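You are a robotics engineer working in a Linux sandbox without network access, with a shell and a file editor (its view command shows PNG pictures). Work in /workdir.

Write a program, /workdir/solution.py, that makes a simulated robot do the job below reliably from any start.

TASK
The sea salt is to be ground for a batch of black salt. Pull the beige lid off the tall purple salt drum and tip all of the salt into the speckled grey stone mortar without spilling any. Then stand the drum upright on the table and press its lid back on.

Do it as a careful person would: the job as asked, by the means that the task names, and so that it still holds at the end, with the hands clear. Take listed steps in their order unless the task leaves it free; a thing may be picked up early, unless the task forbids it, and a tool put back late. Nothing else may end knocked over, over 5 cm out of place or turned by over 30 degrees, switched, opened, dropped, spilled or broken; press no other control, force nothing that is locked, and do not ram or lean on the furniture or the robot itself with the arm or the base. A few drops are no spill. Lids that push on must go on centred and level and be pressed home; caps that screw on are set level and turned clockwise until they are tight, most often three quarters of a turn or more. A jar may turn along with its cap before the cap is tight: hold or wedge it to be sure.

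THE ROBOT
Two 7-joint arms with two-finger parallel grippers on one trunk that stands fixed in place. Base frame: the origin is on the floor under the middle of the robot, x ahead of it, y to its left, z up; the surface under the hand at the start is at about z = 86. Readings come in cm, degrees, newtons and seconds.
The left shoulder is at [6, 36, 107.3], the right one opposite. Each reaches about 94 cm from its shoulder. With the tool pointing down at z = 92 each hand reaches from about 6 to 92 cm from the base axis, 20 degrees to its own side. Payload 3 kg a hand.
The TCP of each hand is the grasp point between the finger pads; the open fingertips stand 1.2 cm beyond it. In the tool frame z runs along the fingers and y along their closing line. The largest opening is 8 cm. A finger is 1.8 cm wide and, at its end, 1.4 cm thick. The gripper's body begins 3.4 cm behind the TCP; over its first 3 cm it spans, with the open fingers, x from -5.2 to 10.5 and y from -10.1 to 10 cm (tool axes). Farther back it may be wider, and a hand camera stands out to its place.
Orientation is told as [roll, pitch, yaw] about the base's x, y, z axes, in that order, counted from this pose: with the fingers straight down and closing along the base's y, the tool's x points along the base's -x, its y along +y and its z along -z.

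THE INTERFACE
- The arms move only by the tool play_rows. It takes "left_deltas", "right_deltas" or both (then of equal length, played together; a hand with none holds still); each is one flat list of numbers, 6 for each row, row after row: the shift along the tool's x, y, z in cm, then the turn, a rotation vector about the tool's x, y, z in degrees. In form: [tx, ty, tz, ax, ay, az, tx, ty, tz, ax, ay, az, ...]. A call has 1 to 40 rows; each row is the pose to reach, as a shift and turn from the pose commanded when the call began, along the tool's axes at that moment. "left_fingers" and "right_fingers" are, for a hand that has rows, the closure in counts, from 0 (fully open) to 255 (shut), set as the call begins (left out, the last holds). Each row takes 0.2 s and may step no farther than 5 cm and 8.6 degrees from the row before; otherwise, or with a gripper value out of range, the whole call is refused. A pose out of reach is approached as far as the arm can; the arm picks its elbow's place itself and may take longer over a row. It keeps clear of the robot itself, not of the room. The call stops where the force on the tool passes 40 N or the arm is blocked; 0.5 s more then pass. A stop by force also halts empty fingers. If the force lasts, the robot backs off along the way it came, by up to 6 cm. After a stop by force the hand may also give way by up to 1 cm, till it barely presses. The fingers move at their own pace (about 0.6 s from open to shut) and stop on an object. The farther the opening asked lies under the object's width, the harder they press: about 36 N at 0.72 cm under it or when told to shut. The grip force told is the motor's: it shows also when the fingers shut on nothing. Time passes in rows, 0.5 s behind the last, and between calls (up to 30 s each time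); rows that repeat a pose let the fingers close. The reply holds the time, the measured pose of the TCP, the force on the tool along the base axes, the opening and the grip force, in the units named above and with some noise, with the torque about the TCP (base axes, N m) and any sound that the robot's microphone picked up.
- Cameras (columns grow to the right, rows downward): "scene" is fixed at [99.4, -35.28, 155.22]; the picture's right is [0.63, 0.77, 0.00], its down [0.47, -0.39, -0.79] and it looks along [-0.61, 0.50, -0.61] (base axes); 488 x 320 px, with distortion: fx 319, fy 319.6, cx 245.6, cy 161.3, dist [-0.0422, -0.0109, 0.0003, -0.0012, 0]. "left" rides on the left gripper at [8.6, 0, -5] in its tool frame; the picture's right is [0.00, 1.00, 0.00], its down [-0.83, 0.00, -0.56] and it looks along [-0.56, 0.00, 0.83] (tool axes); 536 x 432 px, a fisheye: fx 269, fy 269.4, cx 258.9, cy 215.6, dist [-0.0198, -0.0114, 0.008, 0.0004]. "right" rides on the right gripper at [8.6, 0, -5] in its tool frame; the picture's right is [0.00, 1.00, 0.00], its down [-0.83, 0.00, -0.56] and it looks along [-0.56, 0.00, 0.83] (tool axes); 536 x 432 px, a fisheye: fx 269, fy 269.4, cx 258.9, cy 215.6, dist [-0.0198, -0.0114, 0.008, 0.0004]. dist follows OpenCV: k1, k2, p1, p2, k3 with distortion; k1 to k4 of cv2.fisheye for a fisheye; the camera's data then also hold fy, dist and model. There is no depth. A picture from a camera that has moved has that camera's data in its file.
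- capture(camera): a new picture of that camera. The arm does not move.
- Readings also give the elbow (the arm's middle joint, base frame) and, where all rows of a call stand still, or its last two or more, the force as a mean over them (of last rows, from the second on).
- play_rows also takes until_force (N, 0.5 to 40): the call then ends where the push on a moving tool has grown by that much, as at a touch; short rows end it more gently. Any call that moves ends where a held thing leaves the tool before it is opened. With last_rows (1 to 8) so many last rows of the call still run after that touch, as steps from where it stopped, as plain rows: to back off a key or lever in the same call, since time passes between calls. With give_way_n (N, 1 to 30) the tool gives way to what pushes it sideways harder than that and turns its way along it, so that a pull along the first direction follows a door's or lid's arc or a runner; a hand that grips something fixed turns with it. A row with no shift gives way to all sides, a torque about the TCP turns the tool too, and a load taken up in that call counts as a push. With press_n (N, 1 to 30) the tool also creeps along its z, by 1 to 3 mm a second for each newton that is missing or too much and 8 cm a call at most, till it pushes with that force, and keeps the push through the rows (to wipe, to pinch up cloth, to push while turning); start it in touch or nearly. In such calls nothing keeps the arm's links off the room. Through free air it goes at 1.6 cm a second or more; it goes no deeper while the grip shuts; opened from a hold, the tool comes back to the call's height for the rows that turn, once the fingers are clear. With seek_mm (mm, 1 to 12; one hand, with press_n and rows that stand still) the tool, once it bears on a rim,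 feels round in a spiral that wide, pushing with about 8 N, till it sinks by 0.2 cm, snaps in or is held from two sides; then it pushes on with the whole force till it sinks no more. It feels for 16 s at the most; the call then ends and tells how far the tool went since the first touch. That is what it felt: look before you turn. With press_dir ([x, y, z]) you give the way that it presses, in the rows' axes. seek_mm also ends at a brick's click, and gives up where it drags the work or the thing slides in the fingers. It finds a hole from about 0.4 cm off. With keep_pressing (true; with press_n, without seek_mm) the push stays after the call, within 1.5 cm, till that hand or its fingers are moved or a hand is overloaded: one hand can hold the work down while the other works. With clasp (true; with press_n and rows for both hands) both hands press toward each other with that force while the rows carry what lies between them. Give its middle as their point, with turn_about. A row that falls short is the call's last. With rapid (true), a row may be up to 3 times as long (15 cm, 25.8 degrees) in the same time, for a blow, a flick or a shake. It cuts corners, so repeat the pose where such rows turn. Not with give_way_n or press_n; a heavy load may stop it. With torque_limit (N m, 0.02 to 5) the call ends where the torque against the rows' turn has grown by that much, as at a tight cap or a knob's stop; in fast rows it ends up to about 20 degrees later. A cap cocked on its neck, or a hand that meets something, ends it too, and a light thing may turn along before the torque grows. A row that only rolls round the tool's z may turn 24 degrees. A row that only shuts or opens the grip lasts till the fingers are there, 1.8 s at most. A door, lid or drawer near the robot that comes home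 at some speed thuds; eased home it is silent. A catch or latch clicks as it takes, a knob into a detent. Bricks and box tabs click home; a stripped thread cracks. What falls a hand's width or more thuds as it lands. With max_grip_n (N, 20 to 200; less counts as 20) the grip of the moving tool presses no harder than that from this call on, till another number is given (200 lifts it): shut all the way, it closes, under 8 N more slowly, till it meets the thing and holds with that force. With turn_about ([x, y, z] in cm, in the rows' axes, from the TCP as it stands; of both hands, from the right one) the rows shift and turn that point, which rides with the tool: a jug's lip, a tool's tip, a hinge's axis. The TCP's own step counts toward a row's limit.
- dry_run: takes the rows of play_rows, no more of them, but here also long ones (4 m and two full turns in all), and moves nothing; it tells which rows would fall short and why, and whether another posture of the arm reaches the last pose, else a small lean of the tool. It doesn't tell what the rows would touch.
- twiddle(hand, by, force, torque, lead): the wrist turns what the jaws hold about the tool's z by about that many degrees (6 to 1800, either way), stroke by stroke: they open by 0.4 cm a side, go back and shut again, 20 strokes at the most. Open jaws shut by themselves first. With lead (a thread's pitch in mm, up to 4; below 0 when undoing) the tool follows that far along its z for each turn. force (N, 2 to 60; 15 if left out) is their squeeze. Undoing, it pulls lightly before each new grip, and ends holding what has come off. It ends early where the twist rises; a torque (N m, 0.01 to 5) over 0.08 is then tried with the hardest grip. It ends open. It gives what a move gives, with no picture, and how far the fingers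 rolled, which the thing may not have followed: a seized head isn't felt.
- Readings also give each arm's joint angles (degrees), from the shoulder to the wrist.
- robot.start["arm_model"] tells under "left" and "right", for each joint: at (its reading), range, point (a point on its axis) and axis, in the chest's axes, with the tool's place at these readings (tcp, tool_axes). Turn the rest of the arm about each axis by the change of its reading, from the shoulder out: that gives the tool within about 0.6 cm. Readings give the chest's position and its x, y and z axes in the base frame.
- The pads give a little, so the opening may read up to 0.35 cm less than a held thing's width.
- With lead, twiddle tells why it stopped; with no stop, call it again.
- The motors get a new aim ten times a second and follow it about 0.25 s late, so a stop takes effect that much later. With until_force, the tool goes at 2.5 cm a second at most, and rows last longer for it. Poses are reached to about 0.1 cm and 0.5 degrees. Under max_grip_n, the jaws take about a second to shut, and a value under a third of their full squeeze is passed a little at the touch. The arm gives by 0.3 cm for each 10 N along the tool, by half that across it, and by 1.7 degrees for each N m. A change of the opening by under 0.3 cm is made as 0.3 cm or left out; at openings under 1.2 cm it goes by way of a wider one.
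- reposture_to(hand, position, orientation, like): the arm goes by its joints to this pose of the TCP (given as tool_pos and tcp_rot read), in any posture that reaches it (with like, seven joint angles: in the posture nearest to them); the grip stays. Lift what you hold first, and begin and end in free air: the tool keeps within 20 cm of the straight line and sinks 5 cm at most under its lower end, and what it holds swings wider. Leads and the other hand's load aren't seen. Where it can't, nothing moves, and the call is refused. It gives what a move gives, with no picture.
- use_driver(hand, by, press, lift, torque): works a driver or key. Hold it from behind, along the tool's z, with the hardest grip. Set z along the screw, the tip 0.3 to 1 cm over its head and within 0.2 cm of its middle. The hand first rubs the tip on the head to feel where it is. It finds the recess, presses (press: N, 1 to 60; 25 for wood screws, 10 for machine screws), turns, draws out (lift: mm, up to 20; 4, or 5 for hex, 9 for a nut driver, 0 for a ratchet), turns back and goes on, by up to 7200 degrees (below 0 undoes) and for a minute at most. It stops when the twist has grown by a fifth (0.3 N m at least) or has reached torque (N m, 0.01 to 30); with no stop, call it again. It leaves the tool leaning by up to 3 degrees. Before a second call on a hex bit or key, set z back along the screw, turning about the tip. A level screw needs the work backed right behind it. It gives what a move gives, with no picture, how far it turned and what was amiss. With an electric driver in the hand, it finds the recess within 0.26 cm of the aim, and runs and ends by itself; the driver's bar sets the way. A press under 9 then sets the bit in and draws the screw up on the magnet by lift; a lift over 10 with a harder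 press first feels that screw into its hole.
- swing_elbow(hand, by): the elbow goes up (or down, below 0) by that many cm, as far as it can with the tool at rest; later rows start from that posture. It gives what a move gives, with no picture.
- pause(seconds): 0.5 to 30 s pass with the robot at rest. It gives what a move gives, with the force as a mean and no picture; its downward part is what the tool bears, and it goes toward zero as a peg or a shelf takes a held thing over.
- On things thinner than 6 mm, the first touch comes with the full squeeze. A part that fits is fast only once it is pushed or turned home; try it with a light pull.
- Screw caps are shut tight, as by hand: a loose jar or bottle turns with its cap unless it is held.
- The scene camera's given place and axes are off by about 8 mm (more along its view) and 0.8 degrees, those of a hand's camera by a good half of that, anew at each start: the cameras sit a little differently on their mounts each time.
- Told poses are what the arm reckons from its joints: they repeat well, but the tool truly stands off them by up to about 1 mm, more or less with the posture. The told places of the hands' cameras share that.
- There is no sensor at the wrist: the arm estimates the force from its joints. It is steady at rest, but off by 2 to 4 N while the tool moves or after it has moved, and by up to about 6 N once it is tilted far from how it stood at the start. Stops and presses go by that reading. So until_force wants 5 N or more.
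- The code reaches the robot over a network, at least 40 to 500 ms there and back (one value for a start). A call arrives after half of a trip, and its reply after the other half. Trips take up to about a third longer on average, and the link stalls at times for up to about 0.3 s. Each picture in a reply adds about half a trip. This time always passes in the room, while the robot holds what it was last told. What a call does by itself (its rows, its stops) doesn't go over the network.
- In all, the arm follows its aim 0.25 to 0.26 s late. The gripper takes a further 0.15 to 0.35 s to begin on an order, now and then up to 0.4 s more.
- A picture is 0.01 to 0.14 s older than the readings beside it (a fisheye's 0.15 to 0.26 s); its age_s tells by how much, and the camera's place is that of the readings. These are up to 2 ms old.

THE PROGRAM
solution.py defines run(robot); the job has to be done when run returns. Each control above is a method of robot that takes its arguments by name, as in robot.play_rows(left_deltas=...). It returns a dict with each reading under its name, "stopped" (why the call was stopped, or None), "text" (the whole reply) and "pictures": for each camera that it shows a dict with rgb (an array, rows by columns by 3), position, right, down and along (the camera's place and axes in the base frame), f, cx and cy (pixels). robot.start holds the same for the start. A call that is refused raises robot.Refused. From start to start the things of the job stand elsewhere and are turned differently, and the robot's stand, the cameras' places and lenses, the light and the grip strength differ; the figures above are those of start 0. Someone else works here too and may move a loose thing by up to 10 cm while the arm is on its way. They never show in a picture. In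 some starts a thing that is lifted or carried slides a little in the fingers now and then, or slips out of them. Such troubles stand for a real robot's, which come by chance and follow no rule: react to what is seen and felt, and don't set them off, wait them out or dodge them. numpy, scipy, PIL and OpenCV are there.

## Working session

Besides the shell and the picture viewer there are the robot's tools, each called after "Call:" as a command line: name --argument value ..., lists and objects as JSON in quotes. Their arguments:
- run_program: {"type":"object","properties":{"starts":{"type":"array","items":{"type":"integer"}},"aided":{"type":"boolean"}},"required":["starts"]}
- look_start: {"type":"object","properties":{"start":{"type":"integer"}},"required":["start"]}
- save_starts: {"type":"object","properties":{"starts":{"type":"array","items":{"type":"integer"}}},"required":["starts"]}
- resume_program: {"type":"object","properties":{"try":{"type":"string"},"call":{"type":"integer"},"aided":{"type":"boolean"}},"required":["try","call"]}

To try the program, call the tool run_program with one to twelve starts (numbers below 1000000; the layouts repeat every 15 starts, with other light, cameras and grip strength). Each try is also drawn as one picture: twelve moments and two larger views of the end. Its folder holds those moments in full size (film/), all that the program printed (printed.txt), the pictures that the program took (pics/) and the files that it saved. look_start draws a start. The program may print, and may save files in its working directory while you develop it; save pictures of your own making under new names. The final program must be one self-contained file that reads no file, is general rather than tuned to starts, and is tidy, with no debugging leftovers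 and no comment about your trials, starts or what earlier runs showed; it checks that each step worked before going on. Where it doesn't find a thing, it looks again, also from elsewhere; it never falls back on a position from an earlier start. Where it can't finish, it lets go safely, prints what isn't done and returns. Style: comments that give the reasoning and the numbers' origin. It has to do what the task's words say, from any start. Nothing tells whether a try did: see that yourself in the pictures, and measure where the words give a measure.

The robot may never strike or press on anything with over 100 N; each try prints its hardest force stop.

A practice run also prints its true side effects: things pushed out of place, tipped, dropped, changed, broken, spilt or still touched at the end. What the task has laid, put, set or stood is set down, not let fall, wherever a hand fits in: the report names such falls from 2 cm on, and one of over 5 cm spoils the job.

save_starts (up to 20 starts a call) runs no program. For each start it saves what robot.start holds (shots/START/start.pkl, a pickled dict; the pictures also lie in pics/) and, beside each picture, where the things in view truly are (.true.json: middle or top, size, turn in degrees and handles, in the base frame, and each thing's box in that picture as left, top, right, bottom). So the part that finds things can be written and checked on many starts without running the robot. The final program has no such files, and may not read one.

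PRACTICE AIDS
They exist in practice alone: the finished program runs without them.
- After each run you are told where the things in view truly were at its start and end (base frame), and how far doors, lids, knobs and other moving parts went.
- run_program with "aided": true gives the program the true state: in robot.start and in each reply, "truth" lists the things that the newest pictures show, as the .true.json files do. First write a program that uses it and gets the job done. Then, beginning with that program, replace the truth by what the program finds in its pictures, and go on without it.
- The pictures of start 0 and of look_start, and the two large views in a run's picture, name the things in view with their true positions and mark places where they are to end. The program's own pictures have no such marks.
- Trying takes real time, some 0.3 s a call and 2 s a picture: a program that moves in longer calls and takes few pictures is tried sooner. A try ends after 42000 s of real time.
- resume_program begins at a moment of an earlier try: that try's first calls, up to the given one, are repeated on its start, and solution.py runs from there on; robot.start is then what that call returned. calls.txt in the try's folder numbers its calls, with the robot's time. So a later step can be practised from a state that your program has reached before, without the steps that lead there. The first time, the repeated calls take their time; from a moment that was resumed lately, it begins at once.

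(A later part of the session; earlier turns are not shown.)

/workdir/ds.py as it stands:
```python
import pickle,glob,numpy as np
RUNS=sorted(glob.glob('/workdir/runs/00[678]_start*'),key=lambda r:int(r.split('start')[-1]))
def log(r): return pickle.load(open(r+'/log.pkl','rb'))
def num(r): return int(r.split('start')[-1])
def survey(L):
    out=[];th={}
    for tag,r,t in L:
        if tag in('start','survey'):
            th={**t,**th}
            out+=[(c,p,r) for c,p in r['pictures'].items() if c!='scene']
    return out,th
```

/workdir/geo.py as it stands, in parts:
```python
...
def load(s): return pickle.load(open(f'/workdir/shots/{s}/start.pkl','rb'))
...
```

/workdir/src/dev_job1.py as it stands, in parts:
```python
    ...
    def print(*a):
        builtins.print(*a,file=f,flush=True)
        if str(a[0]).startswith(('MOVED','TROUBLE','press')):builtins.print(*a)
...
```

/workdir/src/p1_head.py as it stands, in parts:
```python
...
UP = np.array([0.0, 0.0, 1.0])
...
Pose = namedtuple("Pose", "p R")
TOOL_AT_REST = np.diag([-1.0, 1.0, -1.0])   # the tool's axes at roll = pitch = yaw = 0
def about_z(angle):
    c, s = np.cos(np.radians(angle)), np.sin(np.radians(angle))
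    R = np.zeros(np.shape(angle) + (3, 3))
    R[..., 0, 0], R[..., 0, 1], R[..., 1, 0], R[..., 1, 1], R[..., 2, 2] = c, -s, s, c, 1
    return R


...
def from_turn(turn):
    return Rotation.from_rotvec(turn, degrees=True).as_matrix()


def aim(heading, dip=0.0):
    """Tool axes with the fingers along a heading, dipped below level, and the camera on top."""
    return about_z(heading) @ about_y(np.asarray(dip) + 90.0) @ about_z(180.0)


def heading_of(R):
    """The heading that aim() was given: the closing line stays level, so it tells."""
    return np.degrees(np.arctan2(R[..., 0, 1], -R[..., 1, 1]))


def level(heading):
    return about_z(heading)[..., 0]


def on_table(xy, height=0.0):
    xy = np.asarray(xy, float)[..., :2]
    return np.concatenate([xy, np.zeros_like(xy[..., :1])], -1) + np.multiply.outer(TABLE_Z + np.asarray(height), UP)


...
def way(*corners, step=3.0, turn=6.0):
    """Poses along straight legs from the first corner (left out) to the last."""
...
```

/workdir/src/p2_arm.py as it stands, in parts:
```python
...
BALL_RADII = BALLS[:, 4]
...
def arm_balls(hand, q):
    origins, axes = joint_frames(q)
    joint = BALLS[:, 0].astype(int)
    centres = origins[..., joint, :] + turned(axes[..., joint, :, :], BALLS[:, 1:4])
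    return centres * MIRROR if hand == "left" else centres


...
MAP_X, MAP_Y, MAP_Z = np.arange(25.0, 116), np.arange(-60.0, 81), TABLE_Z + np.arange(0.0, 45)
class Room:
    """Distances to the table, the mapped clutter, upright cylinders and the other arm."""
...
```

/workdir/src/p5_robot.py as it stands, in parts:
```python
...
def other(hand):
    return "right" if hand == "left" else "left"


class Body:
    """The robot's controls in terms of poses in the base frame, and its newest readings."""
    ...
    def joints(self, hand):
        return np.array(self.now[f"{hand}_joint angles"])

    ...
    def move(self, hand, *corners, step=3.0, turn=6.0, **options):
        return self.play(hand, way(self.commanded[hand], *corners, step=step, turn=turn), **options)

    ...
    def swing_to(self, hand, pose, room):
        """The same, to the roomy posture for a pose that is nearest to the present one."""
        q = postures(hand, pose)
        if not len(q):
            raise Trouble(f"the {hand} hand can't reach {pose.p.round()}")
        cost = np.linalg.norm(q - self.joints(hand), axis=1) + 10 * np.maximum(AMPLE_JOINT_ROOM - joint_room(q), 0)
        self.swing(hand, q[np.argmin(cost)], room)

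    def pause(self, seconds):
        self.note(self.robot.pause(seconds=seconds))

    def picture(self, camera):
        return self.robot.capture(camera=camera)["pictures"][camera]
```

View /workdir/v.png

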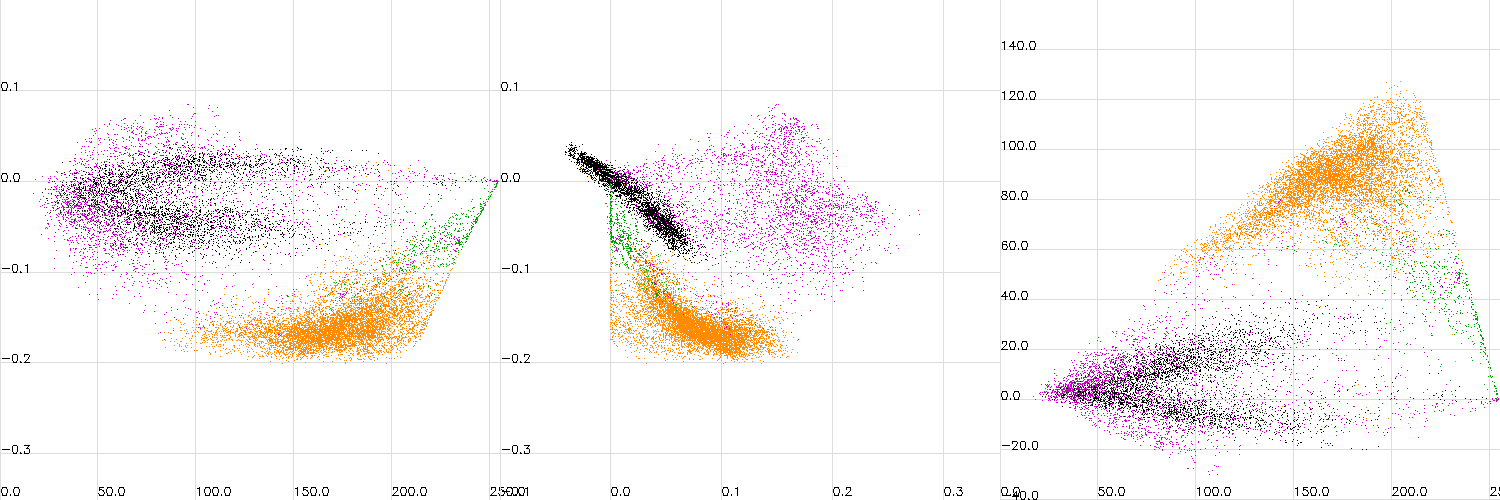

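```bash
cd /workdir/src; cat > p4a_view.py <<'E'
# ---------------------------------------------------------------------------- pictures

def blurred(image, sigma):
    return cv2.GaussianBlur(image, (0, 0), sigma)


def ramp(value, low, high):
    return np.clip((value - low) / (high - low), 0, 1)


class View:
    """A picture of a hand's camera: its colours by kind, and where points show in it."""

    def __init__(self, hand, picture, balls, mount):
        self.hand, self.mount = hand, mount      # mount is shared by all views of that camera
        self.told = Pose(np.array(picture["position"]),
                         np.column_stack([picture[axis] for axis in ("right", "down", "along")]))
        self.focal, self.middle = np.array([picture["f"], picture["fy"]]), np.array([picture["cx"], picture["cy"]])
        self.lens = np.r_[picture["dist"][::-1], 1.0]
        self.rgb = blurred(picture["rgb"].astype(np.float32), 0.7)
        red, green, blue = np.moveaxis(self.rgb, -1, 0)
        self.grey = self.rgb.mean(-1)
        # Green less blue is 45 to 120 on oak and lid, in the shade half of the brightness;
        # on stone it is a quarter of the brightness at most.  Only purple has less green
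        # than red and blue together: by 0.07 to 0.25 of the sum, whatever the light's cast.
        self.wood = ramp((green - blue) / np.minimum(14 + 0.2 * self.grey, 42), 0.6, 1.4)
        self.purple = ramp((red + blue - 2 * green) / (3 * self.grey + 40), 0.02, 0.12)
        self.clear = self.beside(balls)

    @property
    def pose(self):
        return Pose(self.told.p + self.told.R @ self.mount[:3], self.told.R @ from_turn(self.mount[3:]))

    def project(self, points):
        pose = self.pose
        seen = (points - pose.p) @ pose.R
        aside = np.linalg.norm(seen[..., :2], axis=-1, keepdims=True) + 1e-9
        angle = np.minimum(np.arctan2(aside, seen[..., 2:]), 1.4)     # the lens ends long before
        return self.middle + self.focal * seen[..., :2] / aside * angle * np.polyval(self.lens, angle ** 2)

    def at(self, image, points):
        return sample(image, self.project(points))

    def beside(self, balls):
        """1 where the picture shows something else than the robot or the lens's black edge."""
        rows, columns = self.grey.shape
        flat = (np.stack(np.meshgrid(np.arange(1.5, columns, 4), np.arange(1.5, rows, 4)), -1) - self.middle) / self.focal
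        spread, angles = np.linalg.norm(flat, axis=-1, keepdims=True), np.linspace(0, 1.4, 100)
        angle = np.interp(spread, angles * np.polyval(self.lens, angles ** 2), angles)
        rays = np.concatenate([flat / spread * np.sin(angle), np.cos(angle)], -1) @ self.told.R.T
        clear = angle[..., 0] < np.radians(60)        # the lens's edge is at 63 degrees
        for centre, radius in zip(balls - self.told.p, np.tile(BALL_RADII, 2)):
            distance = np.linalg.norm(centre)
            if distance > radius + 1:                 # not the camera itself
                clear &= rays @ centre < np.sqrt(distance ** 2 - radius ** 2)
        return cv2.resize(clear.astype(np.float32), (columns, rows))


def sample(image, pixels):
    """The image's values at pixels (column, row); 0 outside of it."""
    flat = pixels.reshape(-1, 2).astype(np.float32)
    block = np.resize(flat, (len(flat) // 1024 + 1, 1024, 2))       # remap wants a picture's shape
    values = cv2.remap(image, block, None, cv2.INTER_LINEAR).reshape(-1, *image.shape[2:])
    return values[:len(flat)].reshape(pixels.shape[:-1] + image.shape[2:])


def table_grid(xs, ys):
    return on_table(np.stack(np.meshgrid(xs, ys, indexing="ij"), -1))


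def calibrate(views, mounts):
    """Corrects the cameras' mounts till all views show the wood's grain at the same place.

    The told places are off by about 0.5 cm and 0.5 degrees, too much to put a lid on by.
    """
    expected = np.tile([0.4] * 3 + [0.4] * 3, 2)
    bare = [cv2.erode(((view.wood > 0.5) & (view.clear > 0.5)).astype(np.float32), np.ones((5, 5))) for view in views]
    for cell in (0.9,) * 4 + (0.5,) * 4 + (0.25,) * 4:        # first the staves, then the grain
        grid = table_grid(np.arange(36, 100, cell), np.arange(-35, 50, cell))
        grains, weights, slopes = [], [], np.zeros((len(views),) + grid.shape[:2] + (12,), np.float32)
        for view, mask, slope in zip(views, bare, slopes):
            pixels, camera = view.project(grid), view.pose
            weight = (sample(mask, pixels) > 0.9).astype(np.float32)

            def mean(values, sigma):
                return blurred(values * weight, sigma) / (blurred(weight, sigma) + 1e-6)

            shade = sample(np.log(blurred(view.grey, 2.5 * cell) + 10), pixels)
            grain = mean(shade, 1.0) - mean(shade, 4.0)
            grain /= np.sqrt(mean(grain ** 2, 8.0)) + 0.004
            # How the grain at each point changes as the camera shifts or turns.
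            ray, along_table = grid - camera.p, np.stack(np.gradient(grain, cell), -1)
            change = np.dstack([along_table, -(along_table * ray[..., :2]).sum(-1) / ray[..., 2]])
            first = 0 if view.hand == "left" else 6
            slope[..., first:first + 6] = -np.dstack([change @ camera.R, np.radians(np.cross(ray, change) @ camera.R)])
            grains.append(grain)
            weights.append(cv2.erode(weight, np.ones((3, 3))))
        grains, weights = np.array(grains), np.array(weights)
        share = weights / (weights.sum(0) + 1e-6)
        errors = grains - (share * grains).sum(0)
        slopes -= (share[..., None] * slopes).sum(0)
        weights /= 1 + (errors / 0.5) ** 2          # shadows and glare differ between the views
        slopes, now = slopes.reshape(-1, 12).astype(float), np.r_[mounts["left"], mounts["right"]]
        weighted = slopes.T * weights.ravel() / 20      # some 20 cells share each independent error
        step = np.linalg.solve(weighted @ slopes + np.diag(expected ** -2), -weighted @ errors.ravel() - now / expected ** 2)
        mounts["left"] += step[:6]
        mounts["right"] += step[6:]
    return np.sqrt(np.average(errors ** 2, weights=(share > 0) & (share < 0.9)))


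E
cd ..; cat > lib.py <<'E'
import glob as _g,os as _o
for _f in sorted(_g.glob('/workdir/src/p[1-5]*.py')): exec(compile(open(_f).read(),_f,'exec'))
from ds import *
import time,pickle,sys
np.set_printoptions(precision=2,suppress=True,linewidth=200)
def balls_of(r): return np.vstack([arm_balls(h,np.array(r[h+'_joint angles'])) for h in('left','right')])
def mk(c,p,r,mounts): return View(c,p,balls_of(r),mounts[c])
def mounts_of(run): return pickle.load(open('/workdir/mounts.pkl','rb'))[run]
def tagged(L,tag,cam,mounts): return [(mk(cam,r['pictures'][cam],r,mounts),r,t) for g,r,t in L if g==tag and cam in r['pictures']]
def rpose(r,h): return Pose(np.array(r[h+'_tool_pos']),Rotation.from_euler('xyz',r[h+'_tcp_rot'],degrees=True).as_matrix()@TOOL_AT_REST)
def sheet(ims,cols,out='/workdir/v.png'):
    ims=[np.clip(i,0,255).astype(np.uint8) for i in ims];ims=[np.dstack([i]*3) if i.ndim==2 else i[...,::-1] for i in ims]
    while len(ims)%cols:ims.append(ims[0]*0)
    cv2.imwrite(out,np.vstack([np.hstack(ims[i:i+cols]) for i in range(0,len(ims),cols)]))
E
cat > c1.py <<'E'
from lib import *
out={}
for run in RUNS:
    V,th=survey(log(run));m={'left':np.zeros(6),'right':np.zeros(6)};t=time.time()
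    views=[mk(c,p,r,m) for c,p,r in V];e=calibrate(views,m);a=np.r_[m['left'],m['right']];t=time.time()-t
    calibrate(views,m);out[run]=m
    print(num(run),'%.1fs %.2f'%(t,e),a,'again %.2f'%np.abs(np.r_[m['left'],m['right']]-a).max())
pickle.dump(out,open('mounts.pkl','wb'))
E
python3 c1.py
```

```text
0 0.7s 0.21 [ 0.37  0.56  0.67 -0.35  0.11  0.1  -0.36 -0.21  0.46  0.01 -0.24  0.57] again 0.00
1 0.6s 0.22 [-0.13  0.05  0.03 -0.11 -0.22  0.45  0.36 -0.32  0.59  0.17  0.22  0.64] again 0.00
2 0.6s 0.22 [-0.34  0.46  0.08  0.04  0.45  0.16  0.21 -0.35 -0.82  0.16  0.37 -0.32] again 0.00
3 0.6s 0.26 [-0.06 -0.42 -0.11  0.31 -0.08  0.03 -0.31  0.12 -0.14 -0.34  0.33  0.26] again 0.00
4 0.6s 0.15 [ 0.42  0.33 -0.63 -0.1  -0.44 -0.07 -0.54  0.01  1.24  0.16  0.01  0.28] again 0.00
5 0.6s 0.17 [ 0.5  -0.07 -0.1  -0.33 -0.09  0.67 -0.33 -0.01  0.18  0.12 -0.04  0.59] again 0.00
6 0.6s 0.22 [ 0.05 -0.03 -0.16 -0.03 -0.15  0.39 -0.09  0.45  0.71  0.26 -0.13 -0.14] again 0.00
7 0.7s 0.18 [ 0.6   0.04  0.06  0.06 -0.51  0.13 -0.1  -0.05 -0.76  0.19 -0.21 -0.34] again 0.00
8 0.6s 0.20 [ 0.24  0.09  0.91 -0.49  0.19 -0.67 -0.1  -0.19 -0.3   0.14 -0.11 -0.02] again 0.00
10 0.7s 0.19 [ 0.31 -0.13 -0.42  0.    0.26  0.26  0.45  0.38 -0.89 -0.11  0.23  0.14] again 0.00
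11 0.6s 0.19 [-0.27  0.21 -1.15 -0.19 -0.2  -0.09  0.22 -0.5   0.18  0.15  0.36  0.15] again 0.00
12 0.7s 0.22 [ 0.01 -0.05  0.35 -0.48  0.24  0.02  0.11  0.06  0.41  0.08 -0.29  0.13] again 0.00
13 0.6s 0.18 [ 0.08  0.25  0.19  0.11 -0.12 -0.1  -0.08  0.07 -0.03 -0.03  0.26 -0.07] again 0.00
14 0.6s 0.18 [ 0.3   0.37  0.29  0.35 -0.04  0.2  -0.25  0.42 -0.32 -0.08 -0.32  0.25] again 0.00
15 0.6s 0.19 [ 0.56 -0.22 -0.14 -0.17 -0.21  0.01  0.17 -0.12 -0.44  0.25  0.36  0.08] again 0.00
16 0.6s 0.23 [-0.02  0.37 -0.33  0.22  0.56  0.19 -0.43  0.12 -0.47 -0.13 -0.23  0.19] again 0.00
17 0.6s 0.22 [-0.37  0.44  0.05  0.42 -0.68  0.31  0.28  0.47 -0.49 -0.09  0.12 -0.28] again 0.00
18 0.6s 0.23 [ 0.41  0.13  0.07 -0.17  0.02  0.31 -0.02  0.5   0.17  0.03  0.66  0.42] again 0.00
19 0.6s 0.18 [ 0.06  0.03 -0.23  0.46 -0.09  0.53  0.36  0.15 -0.11  0.04 -0.08 -0.28] again 0.00
20 0.6s 0.21 [-0.27 -0.05 -0.07 -0.35 -0.27  0.04 -0.04  0.02  1.1   0.04  0.72  0.32] again 0.00
21 0.6s 0.21 [ 0.48  0.27 -0.32 -0.22 -0.07 -0.02 -0.07  0.23  0.44 -0.26  0.48 -0.32] again 0.00
22 0.6s 0.26 [ 0.1  -0.22 -0.25 -0.11 -0.14  0.27 -0.89 -0.33  1.34  0.4   0.97  0.42] again 0.00
23 0.6s 0.20 [ 0.08 -0.12 -0.05 -0.19 -0.23 -0.01  0.18  0.05  0.79  0.51  0.13  0.45] again 0.00
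24 0.6s 0.18 [ 0.21 -0.03 -0.32 -0.19 -0.12  0.23 -0.67 -0.06 -0.29  0.59 -0.12  0.24] again 0.00
27 0.6s 0.21 [-0.09  0.42  0.09 -0.38  0.14  0.56  0.22  0.07  0.67 -0.22  0.43  0.  ] again 0.00
29 0.6s 0.20 [ 0.4   0.3  -0.07  0.    0.01  0.13  0.02 -0.05 -0.27  0.46 -0.04  0.5 ] again 0.00
```

```bash
cd /workdir; sed -i 's/expected = np.tile(\[0.4\] \* 3 + \[0.4\] \* 3, 2)/expected = np.tile([0.35, 0.35, 0.7, 0.35, 0.35, 0.35], 2)/' src/p4a_view.py; python3 c1.py >/dev/null; cat > c2.py <<'E'
from lib import *
def draw(v,pts,im,k,o,col=(0,255,0)):
    for u in (v.project(pts)+.5-o)*k-.5: cv2.circle(im,(int(round(u[0])),int(round(u[1]))),1,col,-1)
def ring(c,r,h,n=48): return on_table(c,h)+r*level(np.arange(n)*360/n)
ims=[]
for run in [r for r in RUNS if num(r) in(22,20)]:
    L=log(run);m=mounts_of(run)
    for tag,cam,o,k in(('near','left',(130,100),1.6),('open','left',(110,130),1.6),('full','right',(140,60),1.6),('pour_look','left',(200,0),1.6)):
        v,r,th=tagged(L,tag,cam,m)[-1];im=cv2.resize(v.rgb[o[1]:o[1]+300,o[0]:o[0]+300],None,fx=k,fy=k,interpolation=cv2.INTER_CUBIC);o=np.array(o)
        D=th['salt drum']['centre']
        if tag=='near': P=[ring(D,3.3,0),ring(D,3.5,13.9),ring(D,3.5,13.2)]
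        if tag=='open': P=[ring(D,3.3,13.6)]
        if tag=='full': c=th['salt drum lid']['centre'];P=[ring(D,3.3,13.6),ring(D,3.1,.2),ring(c,3.5,c[2]-86)]
        if tag=='pour_look': P=[ring(th['mortar']['centre'],6.5,8),ring(th['mortar']['centre'],5,9)]
        for p in P: draw(v,p,im,k,o)
        ims.append(im)
sheet(ims,4)
E
python3 c2.py
```

```text
(no output)
```

View /workdir/v.png

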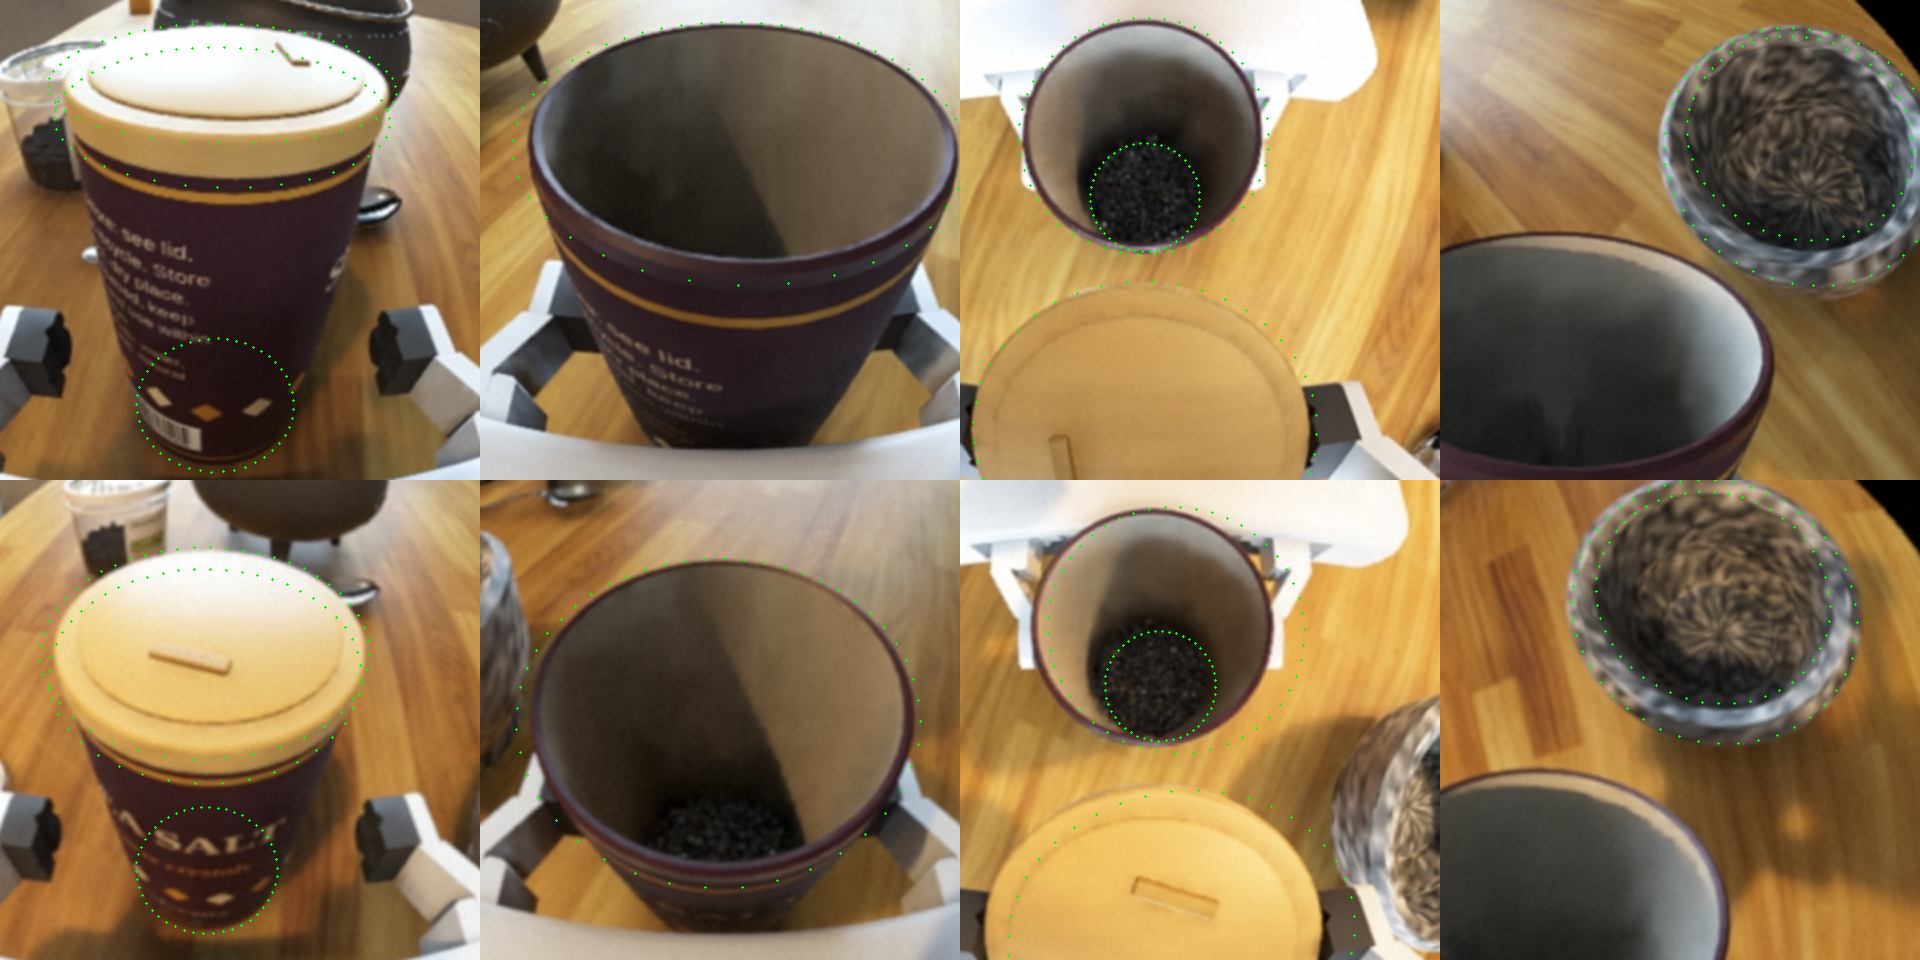

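```bash
cd /workdir/src; cat > p4b_fit.py <<'E'
# ---------------------------------------------------------------------------- edges

# Points in order along an edge, with the image's values higher to the left of the way as
# the picture shows it.  In an image with colours, any change counts.
Edge = namedtuple("Edge", "view image points")


def edge_strength(edge, offsets):
    """How clear (0 to 1) the edge is at so many pixels to the left of each point; and that way."""
    pixels = edge.view.project(edge.points)
    along = np.gradient(pixels, axis=0)
    left = along[:, ::-1] * [1, -1] / (np.linalg.norm(along, axis=1, keepdims=True) + 1e-9)
    across = pixels[:, None] + left[:, None] * offsets[:, None]
    step = sample(edge.image, across + 1.2 * left[:, None]) - sample(edge.image, across - 1.2 * left[:, None])
    step = np.linalg.norm(step, axis=-1) if step.ndim == 3 else np.maximum(step, 0)
    inside = sample(np.ones_like(edge.view.grey), across + 2 * left[:, None]) * sample(np.ones_like(edge.view.grey), across - 2 * left[:, None])
    return np.tanh(2 * step) * (inside > 0.99), left


def fit(pose, edges_of, freedoms):
    """Moves a thing till its edges lie on those in the pictures; gives the pose and their strength.

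    Each freedom is a shift and a turn, as far as the thing may be off.  All combinations
    are put to the vote of the edge points, in an ever narrower band round the edges.
    """
    freedoms, offsets = np.array(freedoms, float), np.arange(-48, 48.1, 0.5)
    ticks = np.linspace(-1, 1, 33 if len(freedoms) < 3 else 17 if len(freedoms) < 4 else 9)
    trials = np.stack(np.meshgrid(*[ticks] * len(freedoms)), -1).reshape(-1, len(freedoms))
    for band in (32.0, 16.0, 8.0, 4.0, 2.0, 1.0):
        votes, slopes = [], []
        for edge in edges_of(pose):
            strength, left = edge_strength(edge, offsets)
            nudges = freedoms[:, None, :3] + np.cross(np.radians(freedoms[:, None, 3:]), edge.points - pose.p)
            moved = edge.view.project(edge.points + 0.01 * nudges) - edge.view.project(edge.points)
            votes.append(strength)
            slopes.append((100 * moved * left).sum(-1).T)
        votes, slopes = np.vstack(votes), np.vstack(slopes)
        # Freedoms that show little in the picture get longer steps, but none beyond its range.
        sizes, ways = np.linalg.eigh(slopes.T @ slopes / len(slopes) / band ** 2 + np.eye(len(freedoms)) * (32 / band) ** 0.5)
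        steps = trials / np.sqrt(sizes) @ ways.T
        votes = ndimage.gaussian_filter1d(votes, max(2 * (ticks[1] - ticks[0]) * min(band, np.abs(slopes).max()) * 0.7, 1.0), axis=1)
        column = np.clip((steps @ slopes.T - offsets[0]) * 2, 0, len(offsets) - 1.001)
        below, rows = column.astype(int), np.arange(len(votes))
        total = (votes[rows, below] * (below + 1 - column) + votes[rows, below + 1] * (column - below)).sum(1)
        change = steps[np.argmax(total)] @ freedoms
        pose = Pose(pose.p + change[:3], from_turn(change[3:]) @ pose.R)
    return pose, np.vstack([edge_strength(edge, np.array([-1.0, 0, 1]))[0] for edge in edges_of(pose)]).max(1).mean()


def shifts(*vectors):
    return [np.r_[vector, 0, 0, 0] for vector in vectors]


def facing(view, pose):
    """The angle round a round thing's axis at which the camera stands, and its distance from the axis."""
    x, y, _ = pose.R.T @ (view.pose.p - pose.p)
    return np.degrees(np.arctan2(y, x)), np.hypot(x, y)


def arc(pose, radius, height, first=0.0, last=352.5, count=48):
    """Points round a thing's axis; seen from above, the inside is to the left as the angle grows."""
    return pose.p + (radius * level(np.linspace(first, last, count)) + height * UP) @ pose.R.T


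def upright(xy):
    return Pose(on_table(xy), np.eye(3))


E
cd ..; cat > c3.py <<'E'
from lib import *
def shade(v): return np.log(v.rgb+20)*3
rows=[]
for run in RUNS:
    L=log(run);m=mounts_of(run)
    a=tagged(L,'full','right',m)
    if not a: continue
    v,r,th=a[0];T=rpose(r,'right');D=np.array(th['salt drum']['centre'][:2]);Ld=np.array(th['salt drum lid']['centre']);h=heading_of(T.R);F=about_z(h)
    p,s=fit(upright(D),lambda p:[Edge(v,v.purple,arc(p,3.05,13.6,360,7.5))],shifts(*np.eye(3)))
    sh=shade(v);q,s2=fit(Pose(Ld,np.eye(3)),lambda p:[Edge(v,sh,arc(p,3.42,0.1))],shifts(*np.eye(3)))
    v,r,th=tagged(L,'open','left',m)[0]
    p2,s3=fit(upright(D),lambda p:[Edge(v,v.purple,arc(p,3.05,13.6,360,7.5))],shifts(*np.eye(3)))
    row=np.r_[F.T@(p.p-on_table(D)),s,F.T@(q.p-Ld),s2,F.T@(p2.p-on_table(D)),s3];rows.append(row);print(num(run),row[:4],row[4:8],row[8:])
print(np.mean(rows,0));print(np.std(rows,0))
E
python3 c3.py
```

```text
0 [-0.18  0.09  0.01  0.67] [-0.23  0.1   0.08  0.86] [-0.02  0.16 -0.04  0.68]
1 [-0.07  0.1  -0.03  0.86] [-0.15  0.04  0.03  0.95] [ 0.1   0.29 -0.04  0.77]
2 [-0.05  0.07  0.    0.71] [-0.17  0.1   0.27  0.9 ] [ 0.17  0.25 -0.06  0.63]
3 [-0.1   0.24 -0.14  0.9 ] [-0.16  0.25 -0.08  0.97] [-0.01  0.05 -0.03  0.86]
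4 [-0.04  0.04 -0.02  0.85] [-0.1   0.    0.04  0.87] [ 0.15  0.07 -0.03  0.68]
5 [ 0.01  0.1  -0.05  0.82] [0.   0.03 0.02 0.92] [ 0.15  0.22 -0.02  0.73]
6 [ 0.15 -0.12  0.03  0.6 ] [-0.04  0.01  0.1   0.71] [0.32 0.05 0.07 0.64]
8 [-0.01  0.02 -0.12  0.78] [-0.12 -0.08  0.27  0.94] [0.03 0.1  0.01 0.75]
10 [-0.01 -0.14  0.04  0.76] [-0.2  -0.2   0.22  0.85] [0.1  0.2  0.05 0.74]
11 [ 0.06  0.12 -0.06  0.87] [-0.01  0.08  0.    0.95] [ 0.16  0.09 -0.05  0.74]
13 [ 0.04  0.   -0.3   0.8 ] [-0.03 -0.08 -0.12  0.94] [-0.2   0.05 -0.07  0.73]
14 [-0.01 -0.02 -0.22  0.62] [-0.13  0.01 -0.09  0.85] [-0.06  0.06 -0.09  0.72]
15 [-0.   -0.    0.21  0.87] [-0.13  0.03  0.2   0.87] [0.33 0.09 0.06 0.72]
16 [ 0.2   0.14 -0.06  0.86] [ 0.03  0.18 -0.09  0.93] [ 0.4   0.03 -0.05  0.68]
17 [-0.19  0.07  0.14  0.91] [-0.2   0.11  0.18  0.97] [0.11 0.12 0.05 0.69]
18 [-0.1   0.09  0.21  0.92] [-0.24  0.11  0.24  0.93] [0.17 0.16 0.05 0.71]
19 [-0.18 -0.04  0.46  0.86] [-0.13 -0.04  0.53  0.91] [0.36 0.26 0.12 0.69]
20 [ 0.08  0.04 -0.15  0.89] [ 0.03  0.11 -0.06  0.85] [-0.06  0.04 -0.08  0.5 ]
22 [ 0.17  0.67 -0.3   0.9 ] [ 0.07  0.63 -0.32  0.85] [-0.11  0.07 -0.1   0.66]
23 [ 0.08  0.05 -0.03  0.72] [0.07 0.13 0.03 0.78] [-0.17  0.15 -0.2   0.45]
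24 [0.08 0.32 0.05 0.84] [-0.15  0.24  0.12  0.92] [ 0.32  0.23 -0.07  0.62]
27 [-0.15  0.06  0.51  0.9 ] [-0.15  0.08  0.49  0.8 ] [0.51 0.18 0.24 0.63]
29 [-0.1   0.12  0.19  0.86] [-0.22  0.2   0.19  0.9 ] [0.22 0.1  0.04 0.71]
[-0.01  0.09  0.02  0.82 -0.1   0.09  0.1   0.89  0.13  0.13 -0.01  0.68]
[0.11 0.16 0.2  0.09 0.09 0.15 0.19 0.06 0.18 0.08 0.09 0.08]
```

```bash
cd /workdir/src; cat > dev_e5.py <<'E'
import pickle
SURVEY={"left":[Pose(np.array([64.,24,124]),aim(-65,55))],"right":[Pose(np.array([62.,-10,126]),aim(90,55)),Pose(np.array([48.,-26,126]),aim(55,30))]}
def run(robot):
    b=Body(robot);log=[('start',dict(robot.start),{})];cl=np.full((len(MAP_X),len(MAP_Y),len(MAP_Z)),50.)
    def look(cam,tag):
        r=robot.capture(camera=cam);log.append((tag,{**b.now,'pictures':r['pictures']},{}));return r['pictures'][cam]
    b.move('left',Pose(np.array([55.,35,128]),TOOL_AT_REST))
    for h in('right','left'):
        for p in SURVEY[h]:
            b.swing_to(h,p,Room(cl,[],arm_balls(other(h),b.joints(other(h)))));a=look(h,'survey');b.pause(1);c=look(h,'calm')
            g=[cv2.cvtColor(x['rgb'],cv2.COLOR_RGB2GRAY)[60:260,140:400].astype(np.float32) for x in(a,c)]
            print(a['age_s'],np.round(np.subtract(a['position'],c['position']),2),np.round(np.subtract(a['along'],c['along']),4),np.round(cv2.phaseCorrelate(*g)[0],2))
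    pickle.dump(log,open('log.pkl','wb'))
E
cat p1_head.py p2_arm.py p3_plan.py p5_robot.py dev_e5.py > ../solution.py
```

```text
(no output)
```

Call:
run_program --starts '[22]' --aided true

```text
start 22: the program ran to its end; ended at 17 s after 17 calls; force stops 0; side effects: none; picture: runs/009_start22/film.png
truly, at the start (base frame, cm): salt drum middle [86.5, 9.7, 92.8], turned 159.0 degrees; mortar middle [69.0, 9.8, 90.5], turned 179.0 degrees; oak table top [76.2, -8.6, 86.0], turned -89.0 degrees
truly, at the end (base frame, cm): salt drum middle [86.5, 9.7, 92.8], turned 159.0 degrees; mortar middle [69.0, 9.8, 90.5], turned 179.0 degrees; oak table top [76.2, -8.6, 86.0], turned -89.0 degrees; salt drum lid middle [86.5, 9.7, 99.6], turned 159.0 degrees; cauldron handle middle [80.5, -18.8, 99.3], turned to -0.0 degrees (shut 0.0, open 207.0); cauldron lid middle [84.6, -22.5, 104.0], turned -78.0 degrees
truly, parts that move: cauldron handle turns from 0 (shut) to 207 (open) degrees: -0 at the start, -0 to -0 on the way, -0 at the end
0.209 [ 0.04 -0.02  0.03] [-0.0013  0.0003  0.    ] [-0.76  0.76]
0.212 [-0.04 -0.01 -0.02] [0.0012 0.0006 0.0006] [ 0.75 -0.79]
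0.236 [-0.01 -0.01  0.  ] [0.001  0.0006 0.    ] [0.41 0.27]
```

```bash
cd /workdir; cat > c4.py <<'E'
from lib import *
L=log('/workdir/runs/009_start22')
for tags in(('start','survey'),('start','calm'),('calm',)):
    m={'left':np.zeros(6),'right':np.zeros(6)}
    views=[mk(c,p,r,m) for g,r,t in L if g in tags for c,p in r['pictures'].items() if c!='scene']
    print(tags,calibrate(views,m),m)
    if len(tags)==2 and tags[1]=='calm':
        # residual displacement field of each view against the mean
        cell=.2;grid=table_grid(np.arange(36,100,cell),np.arange(-35,50,cell));G=[]
        for v in views:
            g=v.at(np.log(v.grey+10),grid);G.append((blurred(g,1)-blurred(g,5),v.at(v.clear*(v.wood>.5),grid)>.9))
        for i in range(len(views)):
            for j in range(i):
                out=[]
                for x in (20,110,200):
                    for y in (40,160,280):
                        s=np.s_[x:x+100,y:y+100];w=(cv2.erode((G[i][1][s]&G[j][1][s]).astype(np.uint8),np.ones((9,9)))>0)
                        if w.mean()>.5:
                            d,q=cv2.phaseCorrelate((G[i][0][s]*w).astype(np.float32),(G[j][0][s]*w).astype(np.float32));out.append('(%4.2f %4.2f)'%(d[0]*cell,d[1]*cell))
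                        else: out.append('    -    ')
                print(i,j,' '.join(out))
E
python3 c4.py
```

```text
('start', 'survey') 0.22848463 {'left': array([ 0.13, -0.18, -0.18, -0.05, -0.1 ,  0.2 ]), 'right': array([-0.61, -0.39,  1.46,  0.39,  0.83,  0.48])}
('start', 'calm') 0.1938583 {'left': array([ 0.09, -0.17, -0.15,  0.06, -0.12, -0.1 ]), 'right': array([-0.07, -0.34,  1.32,  0.19,  0.49,  0.02])}
1 0     -     (0.01 -0.01) (0.03 0.00)     -         -     (0.03 0.05)     -         -     (7.21 0.21)
2 0 (-0.04 0.03) (-0.02 -0.02) (0.04 -0.02) (-0.01 -0.01) (0.01 -0.03) (0.03 -0.02)     -     (-0.01 -0.09) (-0.01 -0.07)
2 1     -     (-0.02 0.01) (-0.01 -0.03)     -         -     (0.02 -0.01)     -         -     (0.01 -0.01)
3 0 (-0.02 0.04) (-0.05 0.03) (-0.02 0.02) (0.00 -0.03) (0.01 -0.02) (0.00 -0.01)     -     (0.02 -0.06) (-0.02 -0.02)
3 1     -     (-0.05 0.03) (-0.04 0.01)     -         -     (-0.04 -0.01)     -         -     (-0.05 -0.04)
3 2 (0.02 0.02) (-0.01 0.02) (-0.05 0.04) (0.01 0.00) (-0.03 0.00) (-0.03 -0.01)     -     (0.01 0.01) (0.05 -0.01)
4 0 (-0.02 0.04) (0.03 0.02) (0.03 0.02) (-0.03 0.02)     -     (0.01 -0.01)     -         -     (0.02 -0.06)
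4 1     -     (0.02 0.04) (-0.01 -0.00)     -         -     (0.00 -0.02)     -         -     (0.00 -0.07)
4 2 (0.00 0.03) (0.04 0.05) (-0.00 0.03) (-0.02 0.04)     -     (-0.01 -0.01)     -         -     (-0.01 -0.02)
4 3 (-0.00 -0.02) (0.06 0.02) (0.03 0.03) (-0.03 0.03)     -     (0.02 -0.02)     -         -     (-0.00 -0.01)
('calm',) 0.18216646 {'left': array([-0.23,  0.2 , -0.9 ,  0.11, -0.12, -0.1 ]), 'right': array([ 0.  , -0.29,  0.53,  0.28,  0.5 ,  0.01])}
```

```bash
cd /workdir; cat > c5.py <<'E'
from lib import *
ims=[]
for n,tag,cam in((16,'hover','left'),(16,'near','left'),(27,'lid_away','right'),(1,'near','left')):
    run=[r for r in RUNS if num(r)==n][0];L=log(run);m=mounts_of(run);v,r,th=tagged(L,tag,cam,m)[0];M=np.array(survey(L)[1]['mortar']['centre'])
    d=M-v.pose.p;d[2]=0;d/=np.linalg.norm(d);s=np.cross(d,UP)
    a,b=np.meshgrid(np.arange(-9,9,.04),np.arange(13,-4,-.04));P=on_table(M[:2])+a[...,None]*s+b[...,None]*UP
    im=v.at(v.rgb,P).copy()
    for h,rad in((9,5.9),(8,6.5),(5,6.2),(2.5,5.3),(0,4.2)):
        for q in arc(upright(M[:2]),rad,h):
            t=((M-v.pose.p)@d)/((q-v.pose.p)@d);w=v.pose.p+t*(q-v.pose.p)-on_table(M[:2]);cv2.circle(im,(int((w@s+9)/.04),int((13-w[2])/.04)),1,(0,255,0),-1)
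    ims.append(im)
sheet(ims,4)
E
python3 c5.py
```

```text
(no output)
```

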